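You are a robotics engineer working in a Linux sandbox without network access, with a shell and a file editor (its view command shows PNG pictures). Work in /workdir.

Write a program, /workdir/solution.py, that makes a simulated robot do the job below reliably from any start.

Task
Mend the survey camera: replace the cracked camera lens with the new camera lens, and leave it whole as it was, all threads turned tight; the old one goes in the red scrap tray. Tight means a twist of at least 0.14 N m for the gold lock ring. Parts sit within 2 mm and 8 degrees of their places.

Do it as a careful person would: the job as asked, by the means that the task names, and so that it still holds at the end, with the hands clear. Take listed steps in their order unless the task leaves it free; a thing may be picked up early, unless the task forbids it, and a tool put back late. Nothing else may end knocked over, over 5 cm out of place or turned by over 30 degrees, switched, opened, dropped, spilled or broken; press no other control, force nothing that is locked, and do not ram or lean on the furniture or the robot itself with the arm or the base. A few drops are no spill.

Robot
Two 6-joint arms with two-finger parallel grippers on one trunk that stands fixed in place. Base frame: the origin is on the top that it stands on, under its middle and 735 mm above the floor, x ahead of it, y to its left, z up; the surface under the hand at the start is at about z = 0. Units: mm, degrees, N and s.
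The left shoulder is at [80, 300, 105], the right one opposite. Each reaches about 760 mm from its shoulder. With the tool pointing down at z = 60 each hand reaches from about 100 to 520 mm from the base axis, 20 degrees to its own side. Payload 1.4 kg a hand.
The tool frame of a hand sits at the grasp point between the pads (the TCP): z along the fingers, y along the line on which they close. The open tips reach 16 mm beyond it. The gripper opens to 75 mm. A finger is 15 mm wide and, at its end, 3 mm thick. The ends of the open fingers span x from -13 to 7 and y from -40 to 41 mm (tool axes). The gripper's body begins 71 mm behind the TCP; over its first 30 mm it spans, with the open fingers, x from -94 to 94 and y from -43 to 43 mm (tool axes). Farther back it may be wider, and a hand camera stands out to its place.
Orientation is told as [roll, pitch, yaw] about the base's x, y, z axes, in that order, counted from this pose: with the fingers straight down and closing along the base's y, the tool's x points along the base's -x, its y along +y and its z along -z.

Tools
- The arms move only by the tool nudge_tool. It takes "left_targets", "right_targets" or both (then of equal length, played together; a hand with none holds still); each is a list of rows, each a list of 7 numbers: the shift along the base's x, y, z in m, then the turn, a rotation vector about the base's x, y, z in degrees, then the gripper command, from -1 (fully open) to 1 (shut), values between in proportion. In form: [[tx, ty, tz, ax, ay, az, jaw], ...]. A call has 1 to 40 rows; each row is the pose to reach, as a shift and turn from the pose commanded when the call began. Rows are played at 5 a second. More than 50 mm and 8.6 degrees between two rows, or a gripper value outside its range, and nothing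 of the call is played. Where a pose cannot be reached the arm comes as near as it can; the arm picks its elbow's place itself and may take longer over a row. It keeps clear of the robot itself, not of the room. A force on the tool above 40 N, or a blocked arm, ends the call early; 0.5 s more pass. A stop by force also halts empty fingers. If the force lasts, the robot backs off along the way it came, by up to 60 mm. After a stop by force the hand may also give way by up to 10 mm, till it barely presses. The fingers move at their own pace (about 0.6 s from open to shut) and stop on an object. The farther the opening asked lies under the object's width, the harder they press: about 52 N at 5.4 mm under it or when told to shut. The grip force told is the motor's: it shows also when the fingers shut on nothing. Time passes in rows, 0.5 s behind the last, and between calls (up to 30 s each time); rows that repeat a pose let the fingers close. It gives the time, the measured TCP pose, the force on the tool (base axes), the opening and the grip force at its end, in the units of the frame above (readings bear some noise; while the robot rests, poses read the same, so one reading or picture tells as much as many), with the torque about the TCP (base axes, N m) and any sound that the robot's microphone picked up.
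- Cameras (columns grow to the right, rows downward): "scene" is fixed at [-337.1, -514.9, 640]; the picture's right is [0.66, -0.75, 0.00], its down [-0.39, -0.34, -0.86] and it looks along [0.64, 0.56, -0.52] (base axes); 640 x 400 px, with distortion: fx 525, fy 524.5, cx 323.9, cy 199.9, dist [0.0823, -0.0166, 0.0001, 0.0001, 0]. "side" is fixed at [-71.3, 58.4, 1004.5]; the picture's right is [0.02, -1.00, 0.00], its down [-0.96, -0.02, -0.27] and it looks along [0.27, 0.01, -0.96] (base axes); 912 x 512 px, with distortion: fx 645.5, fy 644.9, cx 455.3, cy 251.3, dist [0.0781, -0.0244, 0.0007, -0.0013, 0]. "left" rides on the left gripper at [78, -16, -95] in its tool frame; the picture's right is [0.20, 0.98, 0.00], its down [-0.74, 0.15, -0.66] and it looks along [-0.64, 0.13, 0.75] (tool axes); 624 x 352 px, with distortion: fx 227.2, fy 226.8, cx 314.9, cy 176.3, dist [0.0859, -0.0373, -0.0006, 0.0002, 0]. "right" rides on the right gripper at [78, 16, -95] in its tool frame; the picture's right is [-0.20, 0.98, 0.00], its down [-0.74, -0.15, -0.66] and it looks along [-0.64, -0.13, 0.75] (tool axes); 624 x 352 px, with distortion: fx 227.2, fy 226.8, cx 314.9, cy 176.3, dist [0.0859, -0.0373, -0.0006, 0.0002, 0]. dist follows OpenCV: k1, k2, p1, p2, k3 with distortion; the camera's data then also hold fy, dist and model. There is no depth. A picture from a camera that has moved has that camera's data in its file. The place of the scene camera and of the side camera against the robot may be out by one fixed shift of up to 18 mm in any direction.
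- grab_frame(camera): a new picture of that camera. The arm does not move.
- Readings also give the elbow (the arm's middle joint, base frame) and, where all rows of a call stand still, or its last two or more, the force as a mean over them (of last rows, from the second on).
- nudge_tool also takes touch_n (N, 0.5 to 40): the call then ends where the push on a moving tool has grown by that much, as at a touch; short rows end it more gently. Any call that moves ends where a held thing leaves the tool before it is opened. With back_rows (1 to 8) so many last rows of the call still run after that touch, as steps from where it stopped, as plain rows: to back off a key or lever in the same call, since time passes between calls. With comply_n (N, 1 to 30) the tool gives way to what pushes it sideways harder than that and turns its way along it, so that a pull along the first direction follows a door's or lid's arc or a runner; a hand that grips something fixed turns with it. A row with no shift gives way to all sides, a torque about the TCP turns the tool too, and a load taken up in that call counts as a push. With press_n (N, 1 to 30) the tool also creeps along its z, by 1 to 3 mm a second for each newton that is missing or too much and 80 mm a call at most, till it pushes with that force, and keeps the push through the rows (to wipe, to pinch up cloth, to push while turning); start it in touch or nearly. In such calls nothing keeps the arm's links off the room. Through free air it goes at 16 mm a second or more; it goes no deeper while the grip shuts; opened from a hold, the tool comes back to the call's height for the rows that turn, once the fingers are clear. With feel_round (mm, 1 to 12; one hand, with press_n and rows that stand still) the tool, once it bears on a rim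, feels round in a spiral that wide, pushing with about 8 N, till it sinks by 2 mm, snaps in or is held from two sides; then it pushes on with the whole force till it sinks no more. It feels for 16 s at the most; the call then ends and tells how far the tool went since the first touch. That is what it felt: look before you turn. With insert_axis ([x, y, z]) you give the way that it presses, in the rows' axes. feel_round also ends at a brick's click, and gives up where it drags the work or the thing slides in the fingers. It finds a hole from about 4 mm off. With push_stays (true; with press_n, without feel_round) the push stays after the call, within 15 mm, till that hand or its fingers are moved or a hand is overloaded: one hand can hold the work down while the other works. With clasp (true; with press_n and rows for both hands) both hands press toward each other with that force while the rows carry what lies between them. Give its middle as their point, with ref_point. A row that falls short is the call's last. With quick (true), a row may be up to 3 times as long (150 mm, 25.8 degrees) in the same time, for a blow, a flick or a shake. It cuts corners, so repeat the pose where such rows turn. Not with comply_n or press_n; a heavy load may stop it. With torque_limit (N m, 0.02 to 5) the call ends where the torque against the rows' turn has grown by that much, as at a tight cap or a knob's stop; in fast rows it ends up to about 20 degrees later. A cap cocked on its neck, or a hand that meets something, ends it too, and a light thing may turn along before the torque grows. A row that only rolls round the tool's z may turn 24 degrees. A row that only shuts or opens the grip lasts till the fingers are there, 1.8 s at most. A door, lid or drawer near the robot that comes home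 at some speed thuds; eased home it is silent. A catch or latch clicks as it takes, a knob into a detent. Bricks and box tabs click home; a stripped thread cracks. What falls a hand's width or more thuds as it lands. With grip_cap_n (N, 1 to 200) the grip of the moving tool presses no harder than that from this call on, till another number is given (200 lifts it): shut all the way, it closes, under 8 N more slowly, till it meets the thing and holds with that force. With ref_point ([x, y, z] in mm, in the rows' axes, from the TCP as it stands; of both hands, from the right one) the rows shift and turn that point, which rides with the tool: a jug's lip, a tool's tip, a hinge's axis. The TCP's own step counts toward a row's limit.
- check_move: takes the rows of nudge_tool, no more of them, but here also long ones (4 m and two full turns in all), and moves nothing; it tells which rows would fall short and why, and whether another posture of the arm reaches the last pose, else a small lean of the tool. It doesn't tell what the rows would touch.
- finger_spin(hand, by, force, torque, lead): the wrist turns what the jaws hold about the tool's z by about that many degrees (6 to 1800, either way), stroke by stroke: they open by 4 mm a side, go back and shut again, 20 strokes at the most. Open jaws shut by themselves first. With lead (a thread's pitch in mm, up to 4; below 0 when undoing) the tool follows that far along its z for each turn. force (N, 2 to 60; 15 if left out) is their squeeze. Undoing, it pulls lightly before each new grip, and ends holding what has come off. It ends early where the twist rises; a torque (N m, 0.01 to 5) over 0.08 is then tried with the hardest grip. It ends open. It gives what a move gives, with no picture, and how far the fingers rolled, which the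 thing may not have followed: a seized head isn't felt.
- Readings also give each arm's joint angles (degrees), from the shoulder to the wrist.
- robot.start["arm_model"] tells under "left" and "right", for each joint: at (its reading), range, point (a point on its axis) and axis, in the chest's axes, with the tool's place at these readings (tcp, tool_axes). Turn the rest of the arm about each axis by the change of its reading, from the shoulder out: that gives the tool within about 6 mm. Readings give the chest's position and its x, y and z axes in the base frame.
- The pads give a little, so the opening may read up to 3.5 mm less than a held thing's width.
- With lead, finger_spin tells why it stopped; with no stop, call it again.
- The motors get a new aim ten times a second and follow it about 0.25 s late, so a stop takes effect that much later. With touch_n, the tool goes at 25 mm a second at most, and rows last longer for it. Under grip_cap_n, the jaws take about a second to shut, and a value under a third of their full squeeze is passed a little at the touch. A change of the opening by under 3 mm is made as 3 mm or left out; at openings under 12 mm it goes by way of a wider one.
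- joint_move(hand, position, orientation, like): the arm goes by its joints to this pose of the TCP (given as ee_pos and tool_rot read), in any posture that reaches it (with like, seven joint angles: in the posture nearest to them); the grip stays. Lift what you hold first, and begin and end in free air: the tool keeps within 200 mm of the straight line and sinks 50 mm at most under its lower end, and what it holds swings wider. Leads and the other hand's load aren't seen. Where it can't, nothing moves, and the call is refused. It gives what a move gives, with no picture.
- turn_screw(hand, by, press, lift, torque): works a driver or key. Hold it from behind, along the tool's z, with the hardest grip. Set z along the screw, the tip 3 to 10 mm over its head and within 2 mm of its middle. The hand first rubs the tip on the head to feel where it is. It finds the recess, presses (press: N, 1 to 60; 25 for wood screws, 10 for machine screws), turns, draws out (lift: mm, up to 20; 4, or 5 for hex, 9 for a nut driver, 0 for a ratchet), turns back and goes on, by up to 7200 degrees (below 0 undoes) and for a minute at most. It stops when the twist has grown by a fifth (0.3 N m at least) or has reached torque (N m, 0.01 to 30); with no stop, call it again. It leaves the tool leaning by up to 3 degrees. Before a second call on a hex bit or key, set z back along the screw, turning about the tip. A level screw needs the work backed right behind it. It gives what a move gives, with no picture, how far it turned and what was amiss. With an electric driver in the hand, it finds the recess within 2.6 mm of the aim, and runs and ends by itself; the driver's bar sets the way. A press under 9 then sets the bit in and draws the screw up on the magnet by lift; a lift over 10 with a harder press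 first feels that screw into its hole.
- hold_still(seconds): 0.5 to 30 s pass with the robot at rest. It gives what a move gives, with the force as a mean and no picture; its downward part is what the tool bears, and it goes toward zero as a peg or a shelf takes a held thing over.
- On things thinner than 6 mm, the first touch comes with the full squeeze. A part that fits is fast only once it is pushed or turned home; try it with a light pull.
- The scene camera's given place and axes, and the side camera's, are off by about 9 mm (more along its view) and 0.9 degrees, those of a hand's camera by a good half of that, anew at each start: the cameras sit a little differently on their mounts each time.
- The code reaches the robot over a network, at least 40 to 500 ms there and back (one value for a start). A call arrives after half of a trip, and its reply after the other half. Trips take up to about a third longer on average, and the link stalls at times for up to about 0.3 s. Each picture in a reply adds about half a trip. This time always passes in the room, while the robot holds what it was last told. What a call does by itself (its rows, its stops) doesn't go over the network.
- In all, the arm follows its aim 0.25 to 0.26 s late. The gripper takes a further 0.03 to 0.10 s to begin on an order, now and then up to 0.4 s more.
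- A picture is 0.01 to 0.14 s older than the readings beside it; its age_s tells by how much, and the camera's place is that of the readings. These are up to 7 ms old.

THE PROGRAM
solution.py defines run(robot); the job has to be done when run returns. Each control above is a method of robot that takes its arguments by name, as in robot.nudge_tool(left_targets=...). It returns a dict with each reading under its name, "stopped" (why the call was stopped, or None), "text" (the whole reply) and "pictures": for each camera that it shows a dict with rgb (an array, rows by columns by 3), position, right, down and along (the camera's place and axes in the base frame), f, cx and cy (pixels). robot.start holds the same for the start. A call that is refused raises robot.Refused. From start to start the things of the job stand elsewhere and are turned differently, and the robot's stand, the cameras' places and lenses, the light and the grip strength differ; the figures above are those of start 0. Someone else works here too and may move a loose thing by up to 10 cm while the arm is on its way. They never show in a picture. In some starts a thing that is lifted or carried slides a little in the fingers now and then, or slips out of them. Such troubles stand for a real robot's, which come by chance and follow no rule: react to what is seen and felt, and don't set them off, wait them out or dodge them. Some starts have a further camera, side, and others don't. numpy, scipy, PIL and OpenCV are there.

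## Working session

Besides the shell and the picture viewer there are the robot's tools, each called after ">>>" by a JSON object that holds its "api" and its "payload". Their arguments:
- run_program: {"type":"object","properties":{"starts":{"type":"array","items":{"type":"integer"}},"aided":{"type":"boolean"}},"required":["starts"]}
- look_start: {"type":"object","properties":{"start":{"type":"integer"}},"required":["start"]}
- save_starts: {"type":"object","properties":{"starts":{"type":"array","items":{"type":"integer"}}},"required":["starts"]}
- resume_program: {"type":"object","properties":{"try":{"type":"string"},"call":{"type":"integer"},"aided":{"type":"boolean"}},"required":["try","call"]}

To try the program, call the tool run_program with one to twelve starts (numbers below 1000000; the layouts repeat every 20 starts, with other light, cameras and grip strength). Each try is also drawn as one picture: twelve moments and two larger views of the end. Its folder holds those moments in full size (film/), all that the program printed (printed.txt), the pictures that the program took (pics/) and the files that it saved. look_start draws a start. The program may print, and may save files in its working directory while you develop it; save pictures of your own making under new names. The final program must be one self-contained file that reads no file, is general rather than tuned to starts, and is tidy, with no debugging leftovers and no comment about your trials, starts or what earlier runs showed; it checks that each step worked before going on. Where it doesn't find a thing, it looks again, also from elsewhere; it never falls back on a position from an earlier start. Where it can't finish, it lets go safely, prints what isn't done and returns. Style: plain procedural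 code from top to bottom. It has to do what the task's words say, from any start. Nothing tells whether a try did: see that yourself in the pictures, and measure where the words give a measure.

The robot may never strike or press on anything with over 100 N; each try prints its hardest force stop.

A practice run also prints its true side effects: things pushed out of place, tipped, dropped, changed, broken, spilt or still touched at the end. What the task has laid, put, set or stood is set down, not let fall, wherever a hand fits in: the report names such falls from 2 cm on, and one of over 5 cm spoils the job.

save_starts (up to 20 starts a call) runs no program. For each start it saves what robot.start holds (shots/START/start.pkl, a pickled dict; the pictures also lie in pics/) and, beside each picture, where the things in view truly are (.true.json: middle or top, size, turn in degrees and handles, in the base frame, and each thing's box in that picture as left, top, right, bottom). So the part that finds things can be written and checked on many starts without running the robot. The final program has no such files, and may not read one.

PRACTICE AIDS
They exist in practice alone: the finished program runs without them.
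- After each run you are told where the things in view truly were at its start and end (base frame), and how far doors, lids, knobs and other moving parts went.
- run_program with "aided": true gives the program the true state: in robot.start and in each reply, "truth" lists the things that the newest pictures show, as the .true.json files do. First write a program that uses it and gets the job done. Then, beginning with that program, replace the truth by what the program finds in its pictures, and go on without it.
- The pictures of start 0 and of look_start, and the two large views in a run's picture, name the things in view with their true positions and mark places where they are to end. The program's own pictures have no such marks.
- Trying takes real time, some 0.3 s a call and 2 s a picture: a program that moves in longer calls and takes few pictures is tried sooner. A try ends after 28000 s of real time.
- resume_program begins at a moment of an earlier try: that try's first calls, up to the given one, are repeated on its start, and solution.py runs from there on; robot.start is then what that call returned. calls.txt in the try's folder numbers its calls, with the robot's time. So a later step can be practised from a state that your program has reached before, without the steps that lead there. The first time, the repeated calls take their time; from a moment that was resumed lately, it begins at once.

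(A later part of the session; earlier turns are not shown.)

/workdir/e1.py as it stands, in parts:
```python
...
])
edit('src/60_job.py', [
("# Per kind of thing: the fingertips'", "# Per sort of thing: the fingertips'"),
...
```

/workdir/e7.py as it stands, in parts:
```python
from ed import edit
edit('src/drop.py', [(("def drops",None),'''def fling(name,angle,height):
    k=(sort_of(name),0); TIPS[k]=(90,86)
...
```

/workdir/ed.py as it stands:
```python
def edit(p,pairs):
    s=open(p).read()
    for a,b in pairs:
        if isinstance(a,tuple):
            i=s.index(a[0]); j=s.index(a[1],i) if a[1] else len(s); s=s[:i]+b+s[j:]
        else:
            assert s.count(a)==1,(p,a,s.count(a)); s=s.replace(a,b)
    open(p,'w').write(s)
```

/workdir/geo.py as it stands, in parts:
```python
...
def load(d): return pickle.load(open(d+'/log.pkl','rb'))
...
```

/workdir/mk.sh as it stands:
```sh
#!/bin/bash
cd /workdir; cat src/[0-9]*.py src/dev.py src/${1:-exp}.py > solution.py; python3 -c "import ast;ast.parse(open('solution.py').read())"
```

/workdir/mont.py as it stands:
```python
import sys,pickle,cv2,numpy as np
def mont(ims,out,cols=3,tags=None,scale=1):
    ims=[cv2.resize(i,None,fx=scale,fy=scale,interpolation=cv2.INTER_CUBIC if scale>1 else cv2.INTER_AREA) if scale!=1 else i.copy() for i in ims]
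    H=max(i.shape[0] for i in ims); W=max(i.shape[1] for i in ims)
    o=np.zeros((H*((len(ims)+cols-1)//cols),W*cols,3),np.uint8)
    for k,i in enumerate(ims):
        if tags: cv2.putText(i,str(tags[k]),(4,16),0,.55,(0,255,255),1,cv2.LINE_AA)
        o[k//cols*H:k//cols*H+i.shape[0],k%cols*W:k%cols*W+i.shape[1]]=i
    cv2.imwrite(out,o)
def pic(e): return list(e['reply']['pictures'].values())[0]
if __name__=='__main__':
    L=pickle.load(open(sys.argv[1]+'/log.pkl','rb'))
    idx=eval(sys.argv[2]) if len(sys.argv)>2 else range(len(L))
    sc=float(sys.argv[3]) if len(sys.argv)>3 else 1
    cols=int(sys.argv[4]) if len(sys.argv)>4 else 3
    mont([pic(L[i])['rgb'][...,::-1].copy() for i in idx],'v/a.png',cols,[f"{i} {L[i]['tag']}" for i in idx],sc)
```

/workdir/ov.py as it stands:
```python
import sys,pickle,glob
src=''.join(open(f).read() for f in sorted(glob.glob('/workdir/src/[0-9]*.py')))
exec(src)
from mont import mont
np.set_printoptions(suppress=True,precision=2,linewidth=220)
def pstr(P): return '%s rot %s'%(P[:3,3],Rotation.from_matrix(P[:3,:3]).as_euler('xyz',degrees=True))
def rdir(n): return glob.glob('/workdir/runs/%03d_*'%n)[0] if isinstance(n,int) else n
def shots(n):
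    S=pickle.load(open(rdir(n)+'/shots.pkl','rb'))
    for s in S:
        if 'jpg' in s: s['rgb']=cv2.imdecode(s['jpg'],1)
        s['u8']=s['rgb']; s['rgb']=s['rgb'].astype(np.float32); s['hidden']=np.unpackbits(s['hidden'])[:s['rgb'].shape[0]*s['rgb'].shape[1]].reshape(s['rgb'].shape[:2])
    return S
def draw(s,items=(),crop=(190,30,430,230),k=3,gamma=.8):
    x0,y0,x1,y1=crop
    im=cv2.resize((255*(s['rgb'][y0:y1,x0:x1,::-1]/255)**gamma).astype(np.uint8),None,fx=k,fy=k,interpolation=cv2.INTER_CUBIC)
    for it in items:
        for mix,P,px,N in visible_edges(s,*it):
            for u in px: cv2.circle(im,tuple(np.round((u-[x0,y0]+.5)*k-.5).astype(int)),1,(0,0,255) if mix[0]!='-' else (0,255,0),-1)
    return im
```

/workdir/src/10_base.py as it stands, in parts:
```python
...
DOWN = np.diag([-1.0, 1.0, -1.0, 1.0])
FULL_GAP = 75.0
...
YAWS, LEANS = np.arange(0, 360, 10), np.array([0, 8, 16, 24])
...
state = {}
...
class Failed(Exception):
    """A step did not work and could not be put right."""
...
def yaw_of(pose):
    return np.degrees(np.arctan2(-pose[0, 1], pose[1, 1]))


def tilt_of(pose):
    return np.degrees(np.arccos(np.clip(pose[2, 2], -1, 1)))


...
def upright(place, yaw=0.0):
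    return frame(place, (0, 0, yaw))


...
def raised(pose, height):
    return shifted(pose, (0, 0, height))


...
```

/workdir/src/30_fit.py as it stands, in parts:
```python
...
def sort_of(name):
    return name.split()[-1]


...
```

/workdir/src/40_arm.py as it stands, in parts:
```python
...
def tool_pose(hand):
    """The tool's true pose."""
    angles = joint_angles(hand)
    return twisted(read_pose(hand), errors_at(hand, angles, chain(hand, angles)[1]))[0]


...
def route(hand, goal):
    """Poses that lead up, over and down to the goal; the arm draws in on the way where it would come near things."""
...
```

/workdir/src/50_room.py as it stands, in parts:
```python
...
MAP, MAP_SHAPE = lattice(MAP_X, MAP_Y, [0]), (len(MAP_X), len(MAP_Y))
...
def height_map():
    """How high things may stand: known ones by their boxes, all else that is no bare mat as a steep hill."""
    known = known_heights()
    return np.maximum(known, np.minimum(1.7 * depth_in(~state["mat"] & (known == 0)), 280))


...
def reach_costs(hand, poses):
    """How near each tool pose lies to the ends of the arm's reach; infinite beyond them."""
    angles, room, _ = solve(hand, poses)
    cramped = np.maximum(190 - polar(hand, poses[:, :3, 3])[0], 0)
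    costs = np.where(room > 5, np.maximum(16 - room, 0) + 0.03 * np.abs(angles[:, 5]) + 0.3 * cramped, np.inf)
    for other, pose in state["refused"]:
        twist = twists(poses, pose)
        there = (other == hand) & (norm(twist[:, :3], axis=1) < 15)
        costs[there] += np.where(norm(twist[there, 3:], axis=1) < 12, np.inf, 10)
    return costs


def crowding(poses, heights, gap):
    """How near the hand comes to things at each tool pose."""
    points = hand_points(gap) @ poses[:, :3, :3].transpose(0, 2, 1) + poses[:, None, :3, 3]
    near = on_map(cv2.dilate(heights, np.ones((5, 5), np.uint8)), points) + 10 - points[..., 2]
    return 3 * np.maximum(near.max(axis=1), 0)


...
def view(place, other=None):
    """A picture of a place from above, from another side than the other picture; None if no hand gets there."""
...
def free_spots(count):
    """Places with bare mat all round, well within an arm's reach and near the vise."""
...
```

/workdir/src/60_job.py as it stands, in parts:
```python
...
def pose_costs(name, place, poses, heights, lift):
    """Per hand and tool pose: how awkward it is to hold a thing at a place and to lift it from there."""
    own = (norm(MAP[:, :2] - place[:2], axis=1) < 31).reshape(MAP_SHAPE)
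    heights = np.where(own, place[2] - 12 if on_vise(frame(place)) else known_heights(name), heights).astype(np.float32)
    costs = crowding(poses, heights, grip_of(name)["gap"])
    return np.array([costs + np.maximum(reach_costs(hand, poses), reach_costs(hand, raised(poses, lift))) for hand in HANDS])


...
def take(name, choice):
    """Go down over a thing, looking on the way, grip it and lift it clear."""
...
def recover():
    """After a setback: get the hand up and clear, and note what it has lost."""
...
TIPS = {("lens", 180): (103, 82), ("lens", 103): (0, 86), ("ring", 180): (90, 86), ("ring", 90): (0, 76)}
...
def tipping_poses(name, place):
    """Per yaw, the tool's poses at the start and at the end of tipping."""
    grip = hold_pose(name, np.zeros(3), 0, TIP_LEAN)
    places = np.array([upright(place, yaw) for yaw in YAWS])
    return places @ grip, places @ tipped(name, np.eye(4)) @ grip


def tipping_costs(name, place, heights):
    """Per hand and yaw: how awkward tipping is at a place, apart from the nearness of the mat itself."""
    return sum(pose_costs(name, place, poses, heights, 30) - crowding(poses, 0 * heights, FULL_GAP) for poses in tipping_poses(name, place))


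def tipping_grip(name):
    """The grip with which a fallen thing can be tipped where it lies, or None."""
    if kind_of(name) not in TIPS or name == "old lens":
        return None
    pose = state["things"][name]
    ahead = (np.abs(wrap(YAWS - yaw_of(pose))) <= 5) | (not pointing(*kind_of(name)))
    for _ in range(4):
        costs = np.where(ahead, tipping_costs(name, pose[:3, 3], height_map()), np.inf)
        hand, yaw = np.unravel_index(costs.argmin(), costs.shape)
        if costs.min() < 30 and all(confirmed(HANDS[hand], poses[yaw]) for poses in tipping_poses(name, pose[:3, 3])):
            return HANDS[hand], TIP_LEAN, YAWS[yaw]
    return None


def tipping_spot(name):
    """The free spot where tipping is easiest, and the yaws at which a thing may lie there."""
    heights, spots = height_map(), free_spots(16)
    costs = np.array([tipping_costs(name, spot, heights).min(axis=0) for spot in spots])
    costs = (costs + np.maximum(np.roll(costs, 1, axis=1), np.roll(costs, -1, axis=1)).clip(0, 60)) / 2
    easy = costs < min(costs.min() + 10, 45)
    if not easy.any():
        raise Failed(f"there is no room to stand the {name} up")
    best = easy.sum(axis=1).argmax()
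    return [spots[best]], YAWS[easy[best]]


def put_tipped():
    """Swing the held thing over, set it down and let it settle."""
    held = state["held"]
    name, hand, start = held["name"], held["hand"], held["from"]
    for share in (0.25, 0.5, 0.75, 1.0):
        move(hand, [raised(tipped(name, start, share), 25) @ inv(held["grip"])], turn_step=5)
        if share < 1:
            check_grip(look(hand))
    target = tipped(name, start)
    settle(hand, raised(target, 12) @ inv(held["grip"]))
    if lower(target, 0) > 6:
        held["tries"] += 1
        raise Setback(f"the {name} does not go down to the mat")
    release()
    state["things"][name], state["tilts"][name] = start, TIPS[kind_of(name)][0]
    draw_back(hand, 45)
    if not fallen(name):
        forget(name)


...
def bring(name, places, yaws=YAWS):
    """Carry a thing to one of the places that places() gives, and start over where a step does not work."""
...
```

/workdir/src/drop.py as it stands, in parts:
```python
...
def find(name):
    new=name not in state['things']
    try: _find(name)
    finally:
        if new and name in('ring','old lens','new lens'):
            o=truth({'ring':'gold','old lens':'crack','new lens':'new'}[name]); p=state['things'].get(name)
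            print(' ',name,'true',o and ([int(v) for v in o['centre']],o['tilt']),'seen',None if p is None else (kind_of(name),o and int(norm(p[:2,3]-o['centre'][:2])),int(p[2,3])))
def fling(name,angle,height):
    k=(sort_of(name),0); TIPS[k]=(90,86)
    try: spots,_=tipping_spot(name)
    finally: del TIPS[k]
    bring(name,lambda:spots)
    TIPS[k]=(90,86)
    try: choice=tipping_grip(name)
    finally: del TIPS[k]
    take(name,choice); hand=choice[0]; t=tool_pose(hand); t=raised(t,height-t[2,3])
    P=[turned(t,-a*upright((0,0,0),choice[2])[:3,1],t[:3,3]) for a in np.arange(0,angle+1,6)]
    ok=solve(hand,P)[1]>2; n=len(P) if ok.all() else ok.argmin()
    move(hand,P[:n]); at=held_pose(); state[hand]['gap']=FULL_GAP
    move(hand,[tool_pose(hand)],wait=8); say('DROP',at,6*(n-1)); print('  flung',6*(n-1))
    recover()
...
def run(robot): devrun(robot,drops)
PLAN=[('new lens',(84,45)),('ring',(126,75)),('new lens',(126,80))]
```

>>> {"api": "run_program", "payload": {"starts": [15,21], "aided": true}}

```text
start 15: the program ran to its end; ended at 200 s after 99 calls; force stops 0; side effects: none; picture: runs/022_start15/film.png
truly, at the start (base frame, mm): new camera lens middle [106.0, 19.0, 20.0], turned 42.0 degrees; gold lock ring middle [230.0, 0.0, 79.0], turned -90.0 degrees; cracked camera lens middle [230.0, 0.0, 83.0], turned -90.0 degrees; optic scrap top [200.0, -235.0, 4.0], turned -94.0 degrees; red scrap tray middle [200.0, -235.0, 15.0], turned -94.0 degrees; red motor arm middle [570.0, -320.0, 25.0], turned 170.0 degrees; black cell carrier middle [470.0, -520.0, 49.0], turned -100.0 degrees; leaflet middle [472.0, -34.0, 133.0], turned -96.0 degrees
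truly, at the end (base frame, mm): new camera lens middle [66.0, 38.0, 19.0], turned 64.0 degrees; gold lock ring middle [230.0, 0.0, 79.0], turned -90.0 degrees; cracked camera lens middle [230.0, 0.0, 83.0], turned -90.0 degrees; optic scrap top [200.0, -235.0, 4.0], turned -94.0 degrees; red scrap tray middle [200.0, -235.0, 15.0], turned -94.0 degrees; black cell carrier middle [470.0, -520.0, 49.0], turned -100.0 degrees; red motor arm middle [570.0, -320.0, 25.0], turned 170.0 degrees
new lens (84, 45)
  new lens true ([112, 20, 20], 0) seen (('lens', 0), 1, 0)
  new lens true ([66, 38, 19], 103) seen (('lens', 103), 4, 0)
FAILED no hand can bring the new lens to its place
cpu 31 thread 0 setbacks ["the new lens is turned another way')", 'stopped in row 2 (left hand): the hel', 'stopped in row 5 (left hand): the hel', 'no hand can bring the new lens to its']

start 21: the program ran to its end; ended at 29 s after 16 calls; force stops 0; side effects: none; picture: runs/022_start21/film.png
truly, at the start (base frame, mm): new camera lens middle [236.0, 198.0, 20.0], turned -1.0 degrees; gold lock ring middle [280.0, 50.0, 79.0], turned -90.0 degrees; cracked camera lens middle [280.0, 50.0, 83.0], turned -90.0 degrees; optic scrap top [250.0, -185.0, 4.0], turned -94.0 degrees; leaflet middle [490.0, 147.0, 133.0], turned -87.0 degrees; red scrap tray middle [250.0, -185.0, 15.0], turned -94.0 degrees; red motor arm middle [620.0, -270.0, 25.0], turned 170.0 degrees; black cell carrier middle [520.0, -470.0, 49.0], turned -100.0 degrees
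truly, at the end (base frame, mm): new camera lens middle [236.0, 198.0, 20.0], turned -1.0 degrees; gold lock ring middle [280.0, 50.0, 79.0], turned -90.0 degrees; cracked camera lens middle [280.0, 50.0, 83.0], turned -90.0 degrees; optic scrap top [250.0, -185.0, 4.0], turned -94.0 degrees; red scrap tray middle [250.0, -185.0, 15.0], turned -94.0 degrees; leaflet middle [490.0, 147.0, 133.0], turned -87.0 degrees
new lens (84, 45)
FAILED there is no room to stand the new lens up
cpu 5 thread 0 setbacks ['there is no room to stand the new len']
```

```bash
cd /workdir && grep -v "\.move" runs/022_start15/log.txt | tail -42 | cut -c1-190; cat > t27.py <<'EOF'
from ov import *
for r,name in (('022_start21','new lens'),('022_start15','new lens')):
    state.update(pickle.load(open('runs/%s/state.pkl'%r,'rb'))); state['held']=None
    state['tilts']={name:103}; h=height_map(); print(r)
    for s in free_spots(16)[:10]:
        c=tipping_costs(name,s,h); c0=tipping_costs(name,s,0*h)
        print(s[:2],' '.join('%s%d:%d/%d'%('LR'[a],10*b,c[a,b],c0[a,b]) for a,b in zip(*np.nonzero(np.isfinite(c)))))
print(state['left']['ranges'])
EOF
python3 t27.py
```

```text
  54   park right
  58   take new lens (left, 8, 270)
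  61     look 14 left sure <[110.5  20.4 140.8] y-88.8 t7.9> jump (0.86, 0.17) F [-0.1  2.5 -1.7] gap 49.9 gold[230, 0, 79] y-90 t0 crack[230, 0, 83] y-90 t0 new[112, 20, 20] y45 t0
  61     refit new lens shot 12 0 -> <[111.6  18.4   0. ] y-44.6 t0.0> share 0.81
  61     mark_yaw shot <[111.6  18.4   0. ] y-44.6 t0.0> -> (314.94, 36.23)
  63     look 15 left sure <[111.8  20.9  76. ] y-90.2 t7.7> jump (0.85, 0.35) F [-0.8  0.6  0.8] gap 49.9 gold[230, 0, 79] y-90 t0 crack[230, 0, 83] y-90 t0 new[112, 20, 20] y45 t0
  63     refit new lens shot 5 0 -> <[111.6  18.1   0. ] y-44.6 t0.0> share 0.94
  63     mark_yaw shot <[111.6  18.1   0. ] y-44.6 t0.0> -> (314.84, 36.01)
  68     look 16 left sure <[111.5  20.9  41.8] y-90.1 t8.0> jump (1.36, 0.19) F [ 0.5 -0.5  1.6] gap 49.9 gold[230, 0, 79] y-90 t0 crack[230, 0, 83] y-90 t0 new[112, 20, 20] y45 t0
  68     refit new lens shot 3 0 -> <[111.7  18.    0. ] y-44.6 t0.0> share 0.99
  68     mark_yaw shot <[111.7  18.    0. ] y-44.6 t0.0> -> (-43.47, 7.22)
  71     look 17 left sure <[111.8  18.9  38.2] y-90.0 t8.2> jump (0.54, 0.24) F [ 0.1 -2.6  4.2] gap 28.6 gold[230, 0, 79] y-90 t0 crack[230, 0, 83] y-90 t0 new[112, 20, 20] y45 t0
  73     slide left <[111.8  18.9  60.2] y-90.0 t8.2> 12 16 -> True
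  74     look 18 left sure <[111.8  18.8  59.1] y-89.8 t8.0> jump (0.68, 0.18) F [ 0.3 -0.7 -3.9] gap 28.4 gold[230, 0, 79] y-90 t0 crack[230, 0, 83] y-90 t0 new[112, 20, 31] y45 t1
  74     grip change [ 1.5  0.2  9.5 -0.   0.4 -0. ] 0.96
  74   plan_carry new lens ([320. 380.   0.]) array36 -> ((left, 8, 270), <[320. 380.   0.] y60.0 t0.0>, True)
  75   put <[320. 380.   0.] y60.0 t0.0>
  76     !! nudge_tool stopped in row 5 (left hand): the held thing left the tool; the commanded pose is now the measured one
  76     EXC put Setback('stopped in row 5 (left hand): the held thing left the tool; the commanded pose is now the measured one')
  76   recover
  77   find new lens
  77     view [124.04  22.64]
  80       look 19 left sure <[116.8  52.3 139.2] y-81.1 t11.5> jump (1.55, 0.30) F [ 0.  -2.4  1.7] gap 50.6 gold[230, 0, 79] y-90 t0 crack[230, 0, 83] y-90 t0 new[66, 38, 19] y64 t103
  80      -> shot
  80     view [68.12 34.41] shot
  80       park left
  87       look 20 right sure <[128.6  10.9 139.7] y160.3 t23.8> jump (0.47, 0.44) F [-1.4 -3.1 -1.5] gap 75.1 gold[230, 0, 79] y-90 t0 crack[230, 0, 83] y-90 t0 new[66, 38, 19] y64 t103
  87      -> shot
  87     note_best new lens ((1.83, <[68.1 34.4  0. ] y151.0 t0.0>, (lens, 103)), (1.76, <[68.  35.4  0. ] y150.6 t0.0>, (lens, 103))) -> True
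  87   tipping_grip new lens -> None
  87   tipping_spot new lens -> (([220. 380.   0.]), [ 90 100 310 320])
  87   plan_carry new lens ([220. 380.   0.]) [ 90 100 310 320] -> ((left, 0, 330), <[220. 380.   0.] y-50.0 t0.0>, True)
  87   park right
  92   !! check_move left hand would fall short: row 9 (row 9: the arm would meet the robot's body; short by 29.0 mm and 0.0 degrees; no clear posture reaches the last pose from here; it doe
  92   plan_carry new lens ([220. 380.   0.]) [ 90 100 310 320] -> ((left, 16, 330), <[220. 380.   0.] y-50.0 t0.0>, True)
  94   !! check_move left hand would fall short: row 10 (row 10: the arm would meet the robot's body; short by 22.0 mm and 0.0 degrees; no clear posture reaches the last pose from here)
  94   plan_carry new lens ([220. 380.   0.]) [ 90 100 310 320] -> ((right, 24, 150), <[300. 180.   0.] y61.0 t0.0>, False)
  94   park left
  97   !! check_move right hand would fall short: row 9 (row 9: the arm would meet the robot's body; short by 70.0 mm and 0.0 degrees; no clear posture reaches the last pose from here)
  97   plan_carry new lens ([220. 380.   0.]) [ 90 100 310 320] -> ((right, 8, 150), <[100. -60.   0.] y71.0 t0.0>, False)
  99   !! check_move right hand would fall short: row 10 (row 10: the arm would meet the robot's body; short by 109.0 mm and 0.0 degrees; no clear posture reaches the last pose from here)
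  99   EXC plan_carry Failed('no hand can bring the new lens to its place')
022_start21
[140.  40.] L0:1489/13 L10:1487/12 L200:1490/15 L210:1485/10 R160:1491/16 R340:1490/14 R350:1486/10
[140. -60.] L10:1386/15 L190:1413/15 L200:1366/14 R0:1364/13 R140:1273/12 R150:1323/14 R340:1323/13 R350:1317/7
[320. 220.] L60:523/12 L70:449/15 L260:320/11 L270:252/13
[300. 400.] L100:86/10 L300:249/10 L310:295/14
[ 320. -340.] R60:94/14 R70:159/13 R260:158/15 R270:124/8 R280:121/13
[240. 480.] L120:130/11 L130:162/16 L320:158/11 L330:161/12
[260. 300.] L60:122/14 L70:119/11 L80:125/16 L280:107/14 L290:94/11 L300:97/14
[ 380. -140.] R110:348/17 R290:341/15 R300:296/12
[160. 140.] L0:503/15 L10:394/12 L20:918/16 L230:958/13 L240:872/13
[ 240. -480.] R30:313/11 R230:172/10 R240:187/10
022_start15
[300. 180.] L50:185/12 L60:142/13 L250:101/13 L260:126/13
[320. 280.] L70:12/12 L80:13/13 L270:36/14 L280:128/11
[100. -60.] L0:1490/15 L10:1491/15 L190:1490/14 R0:1487/12 R10:1485/9 R20:1440/13 R150:1319/10 R160:1358/6
[ 320. -360.] R60:194/9 R70:166/9 R260:374/15 R270:257/8 R280:131/13
[320. 380.] L90:71/13 L100:12/12 L290:13/13 L300:12/12
[ 300. -160.] R100:246/12 R110:394/7 R120:557/15 R310:581/9 R320:707/12
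[260. 480.] L120:10/10 L320:85/10
[200. 180.] L20:50/17 L30:14/14 L40:20/20 L250:172/14 L260:129/16
[ 260. -480.] R30:80/10 R40:85/8 R240:38/8 R250:13/13
[120.  80.] L0:1486/10 L10:1366/14 L210:1218/11 L220:1190/12 R170:1487/11 R350:1491/15
[[-148.  173.]
 [ -88.  118.]
 [  32.  175.]
 [ -88.   88.]
 [   2.  178.]
 [-118.  118.]]
```

```bash
cd /workdir && cat > e8.py <<'EOF'
from ed import edit
edit('src/60_job.py', [
(('    """Per hand and yaw: how awkward tipping','def tipping_grip'),'''    """Per hand and yaw: how awkward tipping is at a place, where the gripper's body comes close to the mat."""
    ends = tipping_poses(name, place)
    costs = sum(pose_costs(name, place, poses, heights, 30) - crowding(poses, 0 * heights, FULL_GAP) for poses in ends)
    return np.where(costs < 30, costs, costs + 100)


'''),
(("def tipping_spot","def put_tipped"),'''def tipping_spot(name):
    """The free spot with most room for tipping, and the yaws at which a thing may lie there; looks round for one."""
    for attempt in range(8):
        heights, spots = height_map(), free_spots(16)
        costs = np.array([tipping_costs(name, spot, heights).min(axis=0) for spot in spots])
        easy = costs < 22
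        ranks = np.argsort(np.minimum(costs.min(axis=1), 1000) - 10 * easy.sum(axis=1))
        if easy[ranks[0]].sum() > 2 - attempt / 3:
            return [spots[ranks[0]]], YAWS[easy[ranks[0]]]
        view(spots[ranks[attempt % len(spots)]])
    raise Failed(f"there is no room to stand the {name} up")


'''),
("    return np.where(costs < 30, costs, costs + 100)\n","    return costs\n"),
("    costs = sum(pose_costs(name, place, poses, heights, 30) - crowding(poses, 0 * heights, FULL_GAP) for poses in ends)\n    return costs\n","    return sum(pose_costs(name, place, poses, heights, 30) - crowding(poses, 0 * heights, FULL_GAP) for poses in ends)\n"),
("if easy[ranks[0]].sum() > 2 - attempt / 3:","if easy[ranks[0]].sum() > 2 - attempt // 3:"),
])
EOF
python3 e8.py; ./mk.sh drop
```

```text
(no output)
```

>>> {"api": "run_program", "payload": {"starts": [21,22], "aided": true}}

```text
start 21: the program ran to its end; ended at 779 s after 508 calls; force stops 0; side effects: none; picture: runs/023_start21/film.png
truly, at the start (base frame, mm): new camera lens middle [236.0, 198.0, 20.0], turned -1.0 degrees; gold lock ring middle [280.0, 50.0, 79.0], turned -90.0 degrees; cracked camera lens middle [280.0, 50.0, 83.0], turned -90.0 degrees; optic scrap top [250.0, -185.0, 4.0], turned -94.0 degrees; leaflet middle [490.0, 147.0, 133.0], turned -87.0 degrees; red scrap tray middle [250.0, -185.0, 15.0], turned -94.0 degrees; red motor arm middle [620.0, -270.0, 25.0], turned 170.0 degrees; black cell carrier middle [520.0, -470.0, 49.0], turned -100.0 degrees
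truly, at the end (base frame, mm): new camera lens middle [140.0, 43.0, 20.0], turned -160.0 degrees; gold lock ring middle [239.0, 321.0, 7.0], turned -121.0 degrees; cracked camera lens middle [280.0, 50.0, 83.0], turned -89.0 degrees; optic scrap top [250.0, -185.0, 4.0], turned -94.0 degrees; red scrap tray middle [250.0, -185.0, 15.0], turned -94.0 degrees; leaflet middle [490.0, 147.0, 133.0], turned -87.0 degrees; black cell carrier middle [520.0, -470.0, 49.0], turned -100.0 degrees; red motor arm middle [620.0, -270.0, 25.0], turned 170.0 degrees
new lens (84, 45)
  flung 84
  new lens true ([282, -445, 19], 103) seen (('lens', 103), 4, 0)
  new lens true ([256, -532, 19], 103) seen (('lens', 103), 2, 0)
  new lens true ([250, 311, 19], 103) seen (('lens', 103), 2, 0)
  new lens true ([215, 482, 20], 0) seen (('lens', 0), 0, 0)
  end gold[280, 50, 79] y-90 t0 crack[280, 50, 83] y-90 t0 new[140, 43, 20] y-160 t0
ring (126, 75)
tion.py", line 1855, in drops
    if isinstance(mode,tuple): fling(what,*mode)
                               ~~~~~^^^^^^^^^^^^
  File "solution.py", line 1842, in fling
    take(name,choice); hand=choice[0]; t=tool_pose(hand); t=raised(t,height-t[2,3])
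    ~~~~^^^^^^^^^^^^^
  File "solution.py", line 1760, in g
    try: r=f(*a,**k)
           ~^^^^^^^^
  File "solution.py", line 1284, in take
    hand, lean, yaw = choice
    ^^^^^^^^^^^^^^^
TypeError: cannot unpack non-iterable NoneType object

cpu 75 thread 1304 setbacks ['stopped in row 6 (right hand): the he', 'stopped in row 6 (left hand): the hel', 'cannot unpack non-iterable NoneType o']

start 22: the program ran to its end; ended at 529 s after 347 calls; force stops 0; side effects: none; picture: runs/023_start22/film.png
truly, at the start (base frame, mm): new camera lens middle [360.0, 117.0, 20.0], turned -19.0 degrees; gold lock ring middle [380.0, 0.0, 79.0], turned -90.0 degrees; cracked camera lens middle [380.0, 0.0, 83.0], turned -90.0 degrees; optic scrap top [350.0, -235.0, 4.0], turned -94.0 degrees; red scrap tray middle [350.0, -235.0, 15.0], turned -94.0 degrees; red motor arm middle [720.0, -320.0, 25.0], turned 170.0 degrees; black cell carrier middle [620.0, -520.0, 49.0], turned -100.0 degrees; leaflet middle [614.0, 3.0, 133.0], turned -96.0 degrees
truly, at the end (base frame, mm): new camera lens middle [219.0, 84.0, 20.0], turned -10.0 degrees; gold lock ring middle [317.0, 378.0, 7.0], turned 49.0 degrees; cracked camera lens middle [380.0, 0.0, 83.0], turned -89.0 degrees; optic scrap top [350.0, -235.0, 4.0], turned -94.0 degrees; red scrap tray middle [350.0, -235.0, 15.0], turned -94.0 degrees; black cell carrier middle [620.0, -520.0, 49.0], turned -100.0 degrees
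new lens (84, 45)
  flung 84
  new lens true ([343, 314, 19], 103) seen (('lens', 103), 4, 0)
  new lens true ([316, 275, 20], 0) seen (('lens', 0), 0, 0)
  end gold[380, 0, 79] y-90 t0 crack[380, 0, 83] y-90 t0 new[219, 84, 20] y-10 t0
ring (126, 75)
ion.py", line 1297, in take
    goal = measured(4 if mounted else 12)
  File "solution.py", line 1290, in measured
    pose = refit(name, shot, reach, 3 if mounted else 0)
  File "solution.py", line 1783, in refit
    try: return _refit(*a,**k)
                ~~~~~~^^^^^^^^
  File "solution.py", line 1760, in g
    try: r=f(*a,**k)
           ~^^^^^^^^
  File "solution.py", line 1123, in refit
    raise Setback(f"the {name} is not where it was")
<run_path>.Setback: the ring is not where it was

cpu 28 thread 1200 setbacks ["the ring is not where it was') share "]
```

```bash
cd /workdir && grep -v "\.move" runs/023_start21/log.txt | grep "tipping_\|check_move" | tail -12 | cut -c1-260; grep -A32 "put_tipped" runs/023_start22/log.txt | cut -c1-170 | head -50
```

```text
 177   tipping_spot new lens -> (([220. 480.   0.]), [120 130 320 330 340])
 202   tipping_spot new lens -> (([240. 320.   0.]), [ 70  80 290 300 310])
 221   tipping_grip new lens -> (left, -42, 290)
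 255   tipping_grip new lens -> None
 255   tipping_spot new lens -> (([ 300. -440.    0.]), [ 50 240 250 260])
 279   tipping_spot new lens -> (([220. 480.   0.]), [120 130 320 330 340])
 296   tipping_grip new lens -> (left, -42, 320)
 343   tipping_grip new lens -> None
 473 tipping_spot ring -> (([240. 320.   0.]), [ 60  70  80 290 300 310])
 473   tipping_grip ring -> None
 474   !! check_move left hand would fall short: row 6 (row 6: the arm would meet the robot's body; short by 9.0 mm and 0.0 degrees; no clear posture reaches the last pose from here; it does with the tool turned by [-15.0, 0.0, -2.0] degrees about the base axe
 508 tipping_grip ring -> None
 153   put_tipped
 154       .move 1 <[316.9 283.5  55.7] y80.4 t19.7> miss [-0.4 -1.4  3.  -1.4  0.5 -0.1] F [ 2.7  1.4 -1.1] gap 36.7
 155     look 37 left sure <[317.  282.7  59.5] y80.5 t21.1> jump (1.05, 0.19) F [ 2.7  1.4 -1.1] gap 36.7 gold[380, 0, 79] y-90 t0 crack[380, 0, 83] y-90 t0 new[317, 286
 155     grip change [-0.3  0.   0.2  0.  -0.1 -0. ] 0.93
 156       .move 1 <[316.2 279.1  57.1] y80.4 t1.6> miss [-1.1 -0.7 -1.1 -0.   0.1 -0.2] F [3.2 1.4 0.5] gap 36.7
 157     look 38 left sure <[314.5 278.6  56.6] y80.2 t1.6> jump (0.88, 0.36) F [3.2 1.4 0.5] gap 36.7 gold[380, 0, 79] y-90 t0 crack[380, 0, 83] y-90 t0 new[316, 285, 49
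 157     grip change [-0.1  0.   0.2 -0.   0.1  0. ] 0.97
 158       .move 1 <[315.6 275.5  55.3] y80.5 t23.2> miss [ 1.3 -1.8  0.4 -0.3 -0.7 -0.1] F [-1.9  1.7 -0.1] gap 36.7
 159     look 39 left sure <[316.8 273.4  56.2] y80.3 t23.1> jump (0.58, 0.17) F [-1.9  1.7 -0.1] gap 36.7 gold[380, 0, 79] y-90 t0 crack[380, 0, 83] y-90 t0 new[318, 282
 159     grip change [ 0.7 -0.1 -0.4  0.   0.6  0. ] 0.91
 160       .move 1 <[315.2 274.   49.1] y80.5 t45.3> miss [-0.4  1.3 -1.9 -0.3  0.1  0.6] F [-2.8  3.1 -1.1] gap 36.7
 161       .move 1 <[315.2 274.   36.1] y80.5 t45.3> miss [-1.2  0.7  1.9  0.3  0.7  0.2] F [-0.2  0.7  1.7] gap 36.7
 162       .move 1 <[315.2 274.   36.1] y80.5 t45.3> miss [ 0.3 -0.1 -0.5  0.3 -0.  -0.1] F [ 0.  -0.1  0.2] gap 36.7
 162     lower <[320.1 303.2  17.4] y80.4 t86.0> 0
 163         .move 1 <[315.2 274.   33.1] y80.5 t45.3> miss [ 0.1 -0.1  0.8  0.3 -0.2 -0.2] F [ 0.2 -0.4  0.8] gap 36.7
 164         .move 1 <[315.2 274.   31.4] y80.5 t45.3> miss [ 0.1  1.   0.2  0.1 -0.4  0.1] F [ 2.4 -1.5 -1.1] gap 36.7
 165         .move 1 <[315.2 274.   29.1] y80.5 t45.3> miss [ 0.1  0.5  1.4  0.1 -0.4 -0.1] F [-0.7  0.9  1. ] gap 36.7
 166         .move 1 <[315.2 274.   28. ] y80.5 t45.3> miss [ 1.   0.7 -0.5  0.2 -0.2  0.1] F [ 0.  -0.4  1.7] gap 36.7
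 166       slide left <[315.2 274.   27.1] y80.5 t45.3> 2.50 9 -> True
 166       slide left <[315.2 274.   27.1] y80.5 t45.3> 5 9 -> True
 167         .move 1 <[315.2 274.   25. ] y80.5 t45.3> miss [ 0.2  0.4 -0.1 -0.1  0.   0.2] F [ 0.4 -1.2  0.3] gap 36.7
 168         .move 1 <[315.2 274.   22.4] y80.5 t45.3> miss [-0.2  0.6  0.4 -0.1  0.1  0.2] F [-1.2 -0.8  6.1] gap 36.7
 168       slide left <[315.2 274.   18.1] y80.5 t45.3> 2.50 5 -> False
 168      -> -1.40
 169       .move 1 <[315.  274.6  24.7] y80.6 t45.2> miss [ 1.3 -0.9 -1.4 -0.  -0.1 -0.2] F [-2.3  1.4  0.3] gap 56.7
 170       .move 1 <[316.3 273.7  68.3] y80.5 t45.2> miss [ 0.9 -0.3 -0.5  0.   0.1 -0.1] F [ 0.3 -0.1 -1.6] gap 56.7
 170   find new lens
 170     view [316.69 283.2 ]
 173         .move 21 <[286.9 283.2 140. ] y-0.0 t12.0> miss [-2.8 -0.4 -0.1  0.5  0.9  0.4] F [ 2.8 -0.1  1.5] gap 56.7
 174       look 40 left sure <[284.  282.5 139.8] y0.3 t11.2> jump (0.39, 0.17) F [ 2.8 -0.1  1.5] gap 56.7 gold[380, 0, 79] y-90 t0 crack[380, 0, 83] y-90 t0 new[316, 27
 174      -> shot
 174     mark_yaw shot <[316.1 274.1   0. ] y-0.0 t0.0> -> (306.65, 46.34)
 174     view [316.14 274.12] shot
```

```bash
cd /workdir && cat > e9.py <<'EOF'
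from ed import edit
edit('src/drop.py', [(("def fling","    P=[turned"),'''def fling(name,angle,height):
    k=(sort_of(name),0)
    for _ in range(4):
        find(name); TIPS[k]=(90,86)
        try: choice=tipping_grip(name); spots=None if choice else tipping_spot(name)[0]
        finally: del TIPS[k]
        if not choice: bring(name,lambda:spots); continue
        try: take(name,choice); break
        except Setback: recover()
    hand=choice[0]; t=tool_pose(hand); t=raised(t,height-t[2,3])
'''),("PLAN=[('new lens',(84,45)),('ring',(126,75)),('new lens',(126,80))]","PLAN=[('ring',(126,75)),('new lens',(126,80)),('ring',(84,40))]")])
EOF
python3 e9.py; ./mk.sh drop
```

```text
(no output)
```

>>> {"api": "run_program", "payload": {"starts": [22,23], "aided": true}}

```text
start 22: the program ran to its end; ended at 354 s after 198 calls; force stops 0; side effects: none; picture: runs/024_start22/film.png
truly, at the start (base frame, mm): new camera lens middle [360.0, 117.0, 20.0], turned -19.0 degrees; gold lock ring middle [380.0, 0.0, 79.0], turned -90.0 degrees; cracked camera lens middle [380.0, 0.0, 83.0], turned -90.0 degrees; optic scrap top [350.0, -235.0, 4.0], turned -94.0 degrees; red scrap tray middle [350.0, -235.0, 15.0], turned -94.0 degrees; red motor arm middle [720.0, -320.0, 25.0], turned 170.0 degrees; black cell carrier middle [620.0, -520.0, 49.0], turned -100.0 degrees; leaflet middle [614.0, 3.0, 133.0], turned -96.0 degrees
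truly, at the end (base frame, mm): new camera lens middle [360.0, 117.0, 20.0], turned -19.0 degrees; gold lock ring middle [419.0, 318.0, 7.0], turned 38.0 degrees; cracked camera lens middle [380.0, 0.0, 83.0], turned -90.0 degrees; optic scrap top [350.0, -235.0, 4.0], turned -94.0 degrees; red scrap tray middle [350.0, -235.0, 15.0], turned -94.0 degrees; leaflet middle [614.0, 3.0, 133.0], turned -96.0 degrees; black cell carrier middle [620.0, -520.0, 49.0], turned -100.0 degrees
ring (126, 75)
  ring true ([318, 320, 7], 0) seen (('ring', 0), 0, 0)
^^^^^^^
  File "solution.py", line 1856, in drops
    if isinstance(mode,tuple): fling(what,*mode)
                               ~~~~~^^^^^^^^^^^^
  File "solution.py", line 1846, in fling
    move(hand,P[:n]); at=held_pose(); state[hand]['gap']=FULL_GAP
                         ~~~~~~~~~^^
  File "solution.py", line 1103, in held_pose
    return tool_pose(state["held"]["hand"]) @ state["held"]["grip"]
                     ~~~~~~~~~~~~~^^^^^^^^
TypeError: 'NoneType' object is not subscriptable

cpu 20 thread 1200 setbacks ["the ring is not where it was') share ", "the ring is not where it was') share "]

start 23: the program ran to its end; ended at 410 s after 253 calls; force stops 0; side effects: none; picture: runs/024_start23/film.png
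truly, at the start (base frame, mm): new camera lens middle [111.0, 144.0, 20.0], turned -161.0 degrees; gold lock ring middle [280.0, 100.0, 79.0], turned -90.0 degrees; cracked camera lens middle [280.0, 100.0, 83.0], turned -90.0 degrees; optic scrap top [250.0, -135.0, 4.0], turned -94.0 degrees; black cell carrier middle [520.0, -420.0, 49.0], turned -100.0 degrees; red motor arm middle [620.0, -220.0, 25.0], turned 170.0 degrees; red scrap tray middle [250.0, -135.0, 15.0], turned -94.0 degrees; leaflet middle [580.0, 92.0, 133.0], turned -86.0 degrees
truly, at the end (base frame, mm): new camera lens middle [111.0, 144.0, 20.0], turned -161.0 degrees; gold lock ring middle [320.0, -380.0, 7.0], turned -31.0 degrees; cracked camera lens middle [280.0, 100.0, 83.0], turned -90.0 degrees; optic scrap top [250.0, -135.0, 4.0], turned -94.0 degrees; black cell carrier middle [520.0, -420.0, 49.0], turned -100.0 degrees; red scrap tray middle [250.0, -135.0, 15.0], turned -94.0 degrees; red motor arm middle [620.0, -220.0, 25.0], turned 170.0 degrees
ring (126, 75)
  ring true ([298, 419, 7], 0) seen (('ring', 0), 0, 0)
^^^^^^^
  File "solution.py", line 1856, in drops
    if isinstance(mode,tuple): fling(what,*mode)
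                               ~~~~~^^^^^^^^^^^^
  File "solution.py", line 1846, in fling
    move(hand,P[:n]); at=held_pose(); state[hand]['gap']=FULL_GAP
                         ~~~~~~~~~^^
  File "solution.py", line 1103, in held_pose
    return tool_pose(state["held"]["hand"]) @ state["held"]["grip"]
                     ~~~~~~~~~~~~~^^^^^^^^
TypeError: 'NoneType' object is not subscriptable

cpu 27 thread 1306 setbacks ["the ring is not where it was') share ", "the ring is not where it was') share "]
```

```bash
cd /workdir && for r in 22 23; do grep -v "\.move" runs/024_start$r/log.txt | grep -B5 "EXC refit" | cut -c1-200 | tail -13; done; grep -n "tipping_" runs/024_start23/log.txt | cut -c1-120
```

```text
 147     refit ring shot 4 0 -> <[317.8 319.5   0. ] y10.0 t0.0> share 0.95
 147 find ring
 149 tipping_grip ring -> (left, -42, 280)
 149 take ring (left, -42, 280)
 151   look 23 left sure <[317.6 310.2 138.7] y-79.4 t40.6> jump (2.04, 0.68) F [-1.8  2.6 -0.8] gap 67.8 gold[318, 320, 7] y39 t0 crack[380, 0, 83] y-90 t0 new[360, 117, 20] y-19 t2
 151   EXC refit Setback('the ring is not where it was') share 0.44
--
 191     refit ring shot 4 0 -> <[418.9 317.8   0. ] y-0.0 t0.0> share 0.93
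 191 find ring
 193 tipping_grip ring -> (left, -42, 90)
 193 take ring (left, -42, 90)
 196   look 34 left sure <[416.9 330.4 141.8] y88.5 t40.6> jump (3.62, 0.50) F [-1.3 -1.4 -0.2] gap 68.0 gold[419, 318, 7] y38 t0 crack[380, 0, 83] y-90 t0 new[360, 117, 20] y-19 t2
 196   EXC refit Setback('the ring is not where it was') share 0.44
 154     refit ring shot 4 0 -> <[298.2 419.6   0. ] y30.0 t0.0> share 0.95
 154 find ring
 156 tipping_grip ring -> (left, -42, 300)
 156 take ring (left, -42, 300)
 159   look 21 left sure <[302.3 407.  139.6] y-58.2 t40.8> jump (3.34, 0.99) F [-0.7  1.3  0.6] gap 67.5 gold[298, 419, 7] y173 t0 crack[280, 100, 83] y-90 t0 new[111, 144, 20] y-161 t0
 159   EXC refit Setback('the ring is not where it was') share 0.45
--
 246     refit ring shot 4 0 -> <[ 319.5 -378.8    0. ] y160.0 t0.0> share 0.94
 246 find ring
 248 tipping_grip ring -> (right, -42, 260)
 248 take ring (right, -42, 260)
 250   look 41 right sure <[ 315.5 -391.8  138.6] y-98.1 t40.4> jump (3.87, 0.55) F [0.3 0.1 0.7] gap 67.5 gold[320, -380, 7] y-31 t0 crack[280, 100, 83] y-90 t0 new[111, 144, 20] y-161 t0
 250   EXC refit Setback('the ring is not where it was') share 0.46
138: 117 tipping_grip ring -> None
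139: 117 tipping_spot ring -> (([300. 420.   0.]), [100 110 300 310])
142: 117   tipping_grip ring -> None
196: 156 tipping_grip ring -> (left, -42, 300)
213: 166 tipping_grip ring -> None
220: 170 tipping_spot ring -> (([ 320. -380.    0.]), [ 50  60 260 270])
223: 170   tipping_grip ring -> None
280: 209   tipping_grip ring -> None
333: 248 tipping_grip ring -> (right, -42, 260)
```

```bash
cd /workdir && grep -v "\.move" runs/024_start23/log.txt | sed -n '/^ 159/,/^ 171/p' | cut -c1-230 | head -24; cat > t28.py <<'EOF'
from ov import *
ims=[]
for r,i in (('runs/024_start23',21),('runs/024_start22',23)):
    s=shots(r)[i]; ims.append(draw(s,[(s['things']['ring'],free_ring_outline)],crop=(0,0,624,352),k=1))
mont(ims,'v/a.png',2)
EOF
python3 t28.py
```

```text
 159   look 21 left sure <[302.3 407.  139.6] y-58.2 t40.8> jump (3.34, 0.99) F [-0.7  1.3  0.6] gap 67.5 gold[298, 419, 7] y173 t0 crack[280, 100, 83] y-90 t0 new[111, 144, 20] y-161 t0
 159   EXC refit Setback('the ring is not where it was') share 0.45
 159 recover
 160 find ring
 160   view [298.19 419.62]
 163     look 22 left sure <[268.8 413.  141.5] y18.8 t10.6> jump (1.28, 0.50) F [2.7 0.8 1.7] gap 74.5 gold[298, 419, 7] y173 t0 crack[280, 100, 83] y-90 t0 new[111, 144, 20] y-161 t0
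 163    -> shot
 163   view [298.11 419.7 ] shot
 166     look 23 left sure <[299.3 420.3 141.4] y-58.8 t0.5> jump (1.21, 0.27) F [-3.  -1.1 -2. ] gap 74.5 gold[298, 419, 7] y173 t0 crack[280, 100, 83] y-90 t0 new[111, 144, 20] y-161 t0
 166    -> shot
 166   note_best ring ((1.90, <[298.1 419.7   0. ] y-0.0 t0.0>, (ring, 0)), (1.96, <[298.3 419.9   0. ] y-0.0 t0.0>, (ring, 0))) -> True
 166 tipping_grip ring -> None
 166 view [ 280. -400.    0.]
 166   park left
 170   look 24 right sure <[ 248.9 -391.1  139.2] y-21.2 t11.2> jump (1.25, 0.25) F [1.  0.3 0.5] gap 74.9 gold[298, 419, 7] y173 t0 crack[280, 100, 83] y-90 t0 new[111, 144, 20] y-161 t0
 170  -> shot
 170 tipping_spot ring -> (([ 320. -380.    0.]), [ 50  60 260 270])
 170 bring ring <lambda>
 170   find ring
 170   tipping_grip ring -> None
 170   plan_carry ring ([ 320. -380.    0.]) array36 -> ((left, 0, 0), <[140.  40.   0.] y-70.0 t0.0>, False)
 170   park right
 173   take ring (left, 0, 0)
 175     look 25 left sure <[299.6 419.2 139.8] y1.2 t1.0> jump (0.77, 0.30) F [-2.9 -1.2 -2.1] gap 67.5 gold[298, 419, 7] y173 t0 crack[280, 100, 83] y-90 t0 new[111, 144, 20] y-161 t0
```

View /workdir/v/a.png

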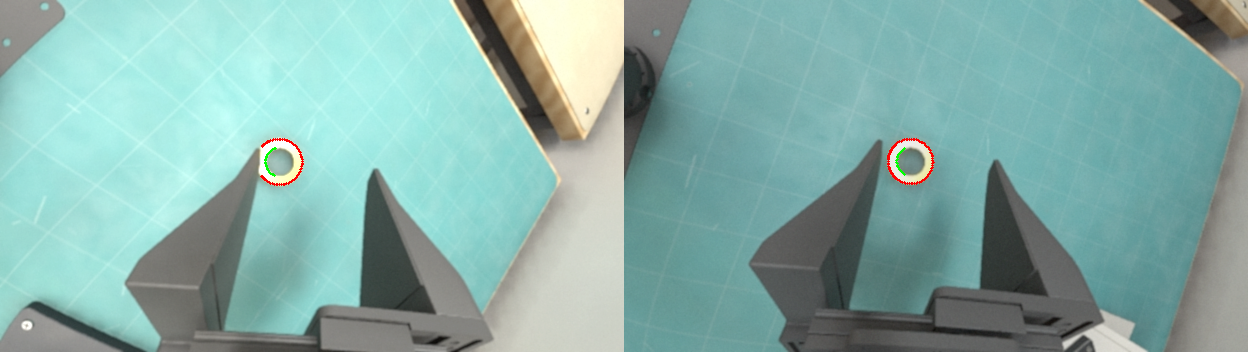

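```bash
cd /workdir && cat > t29.py <<'EOF'
from ov import *
r='runs/024_start23'
state.update(pickle.load(open(r+'/state.pkl','rb')))
print([(h,p[:3,3].round(),round(yaw_of(p@DOWN)),round(tilt_of(p@DOWN))) for h,p in state['refused']])
S=shots(r); L=pickle.load(open(r+'/calls.pkl','rb'))
state['reply']=L[164]['reply']; state['things']=S[23]['things']; state['things']['ring']=upright((298,420,0)); state['tilts']={}; TIPS[('ring',0)]=(90,86)
h=height_map(); c=tipping_costs('ring',np.array([298,420,0.]),h); print(' '.join('%s%d:%d'%('LR'[a],10*b,c[a,b]) for a,b in zip(*np.nonzero(np.isfinite(c)))))
state['refused']=[]
c=tipping_costs('ring',np.array([298,420,0.]),h); print(' '.join('%s%d:%d'%('LR'[a],10*b,c[a,b]) for a,b in zip(*np.nonzero(np.isfinite(c)))))
for P in tipping_poses('ring',np.array([298,420,0.])):
    print(crowding(np.array(route('left',P[30])[:-1]),h,75).round())
EOF
python3 t29.py
```

```text
[]
L100:46 L110:75 L300:82 L310:79
L100:46 L110:75 L300:82 L310:79
[0. 0. 0. 0. 0. 0. 0. 0.]
[0. 0. 0. 0. 0. 0. 0. 0. 0.]
```

```bash
cd /workdir && cat > e10.py <<'EOF'
from ed import edit
edit('src/60_job.py', [("axis=1) < 31).reshape(MAP_SHAPE)","axis=1) < 38).reshape(MAP_SHAPE)")])
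edit('src/drop.py', [("        try: take(name,choice); break\n        except Setback: recover()\n","        global refit\n        keep=refit; refit=lambda n,*a:state['things'][n]\n        try: take(name,choice); break\n        except Setback: recover()\n        finally: refit=keep\n")])
EOF
python3 e10.py; ./mk.sh drop
```

```text
(no output)
```

>>> {"api": "run_program", "payload": {"starts": [22,23], "aided": true}}

```text
start 22: the program ran to its end; ended at 1732 s after 1176 calls; force stops 1, the hardest at 40 N; side effects: none; picture: runs/025_start22/film.png
truly, at the start (base frame, mm): new camera lens middle [360.0, 117.0, 20.0], turned -19.0 degrees; gold lock ring middle [380.0, 0.0, 79.0], turned -90.0 degrees; cracked camera lens middle [380.0, 0.0, 83.0], turned -90.0 degrees; optic scrap top [350.0, -235.0, 4.0], turned -94.0 degrees; red scrap tray middle [350.0, -235.0, 15.0], turned -94.0 degrees; red motor arm middle [720.0, -320.0, 25.0], turned 170.0 degrees; black cell carrier middle [620.0, -520.0, 49.0], turned -100.0 degrees; leaflet middle [614.0, 3.0, 133.0], turned -96.0 degrees
truly, at the end (base frame, mm): new camera lens middle [360.0, 117.0, 20.0], turned -19.0 degrees; gold lock ring middle [139.0, 24.0, 7.0], turned -47.0 degrees; cracked camera lens middle [380.0, 0.0, 83.0], turned -90.0 degrees; optic scrap top [350.0, -235.0, 4.0], turned -94.0 degrees; red scrap tray middle [350.0, -235.0, 15.0], turned -94.0 degrees; black cell carrier middle [620.0, -520.0, 49.0], turned -100.0 degrees
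ring (126, 75)
  flung 102
  ring true ([314, 329, 7], 180) seen (('ring', 180), 1, 0)
FAILED the ring could not be brought to its place
cpu 259 thread 1199 setbacks ['stopped in row 1 (left hand): the for', "the ring does not come free')", 'the fingers do not get down round the', 'the fingers do not get down round the', 'the fingers do not get down round the', 'the fingers do not get down round the']

start 23: the program ran to its end; ended at 1786 s after 1382 calls; force stops 1, the hardest at 40 N; side effects: optic ring is still touched; picture: runs/025_start23/film.png
truly, at the start (base frame, mm): new camera lens middle [111.0, 144.0, 20.0], turned -161.0 degrees; gold lock ring middle [280.0, 100.0, 79.0], turned -90.0 degrees; cracked camera lens middle [280.0, 100.0, 83.0], turned -90.0 degrees; optic scrap top [250.0, -135.0, 4.0], turned -94.0 degrees; black cell carrier middle [520.0, -420.0, 49.0], turned -100.0 degrees; red motor arm middle [620.0, -220.0, 25.0], turned 170.0 degrees; red scrap tray middle [250.0, -135.0, 15.0], turned -94.0 degrees; leaflet middle [580.0, 92.0, 133.0], turned -86.0 degrees
truly, at the end (base frame, mm): new camera lens middle [121.0, -62.0, 20.0], turned -160.0 degrees; gold lock ring middle [370.0, 235.0, 129.0], turned -57.0 degrees; cracked camera lens middle [280.0, 100.0, 83.0], turned -90.0 degrees; optic scrap top [250.0, -135.0, 4.0], turned -94.0 degrees; leaflet middle [580.0, 92.0, 133.0], turned -86.0 degrees; black cell carrier middle [520.0, -420.0, 49.0], turned -100.0 degrees; red scrap tray middle [250.0, -135.0, 15.0], turned -94.0 degrees; red motor arm middle [620.0, -220.0, 25.0], turned 170.0 degrees
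ring (126, 75)
  flung 96
  ring true ([294, 439, 25], 90) seen (('ring', 90), 2, 0)
  ring true ([292, 445, 7], 0) seen (('ring', 0), 1, 0)
  end gold[319, 299, 7] y168 t0 crack[280, 100, 83] y-90 t0 new[111, 144, 20] y-161 t0
new lens (126, 80)
  new lens true ([356, -391, 19], 103) seen (('lens', 103), 4, 0)
  new lens true ([364, -420, 19], 103) seen (('lens', 103), 2, 0)
  new lens true ([336, -384, 19], 103) seen (('lens', 103), 3, 0)
  new lens true ([338, -373, 20], 0) seen (('lens', 0), 0, 0)
  flung 108
  new lens true ([319, -463, 20], 0) seen (('lens', 0), 1, 0)
  end gold[319, 299, 7] y168 t0 crack[280, 100, 83] y-90 t0 new[121, -62, 20] y-160 t0
ring (84, 40)
  flung 84
  ring true ([336, 311, 25], 90) seen (('ring', 90), 1, 0)
  ring true ([332, 301, 7], 180) seen (('ring', 180), 0, 0)
  ring true ([119, 475, 7], 180) seen (('ring', 180), 1, 0)
  ring true ([119, 475, 7], 180) seen (('ring', 180), 1, 0)
  ring true ([119, 475, 7], 180) seen (('ring', 180), 2, 0)
FAILED there is no room to stand the ring up
cpu 224 thread 1304 setbacks ["the ring does not come free')", 'stopped in row 4 (right hand): the he', 'stopped in row 4 (right hand): the he', "the new lens is not where it was') sh", 'stopped in row 1 (left hand): the for', "the ring does not come free')"]
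```

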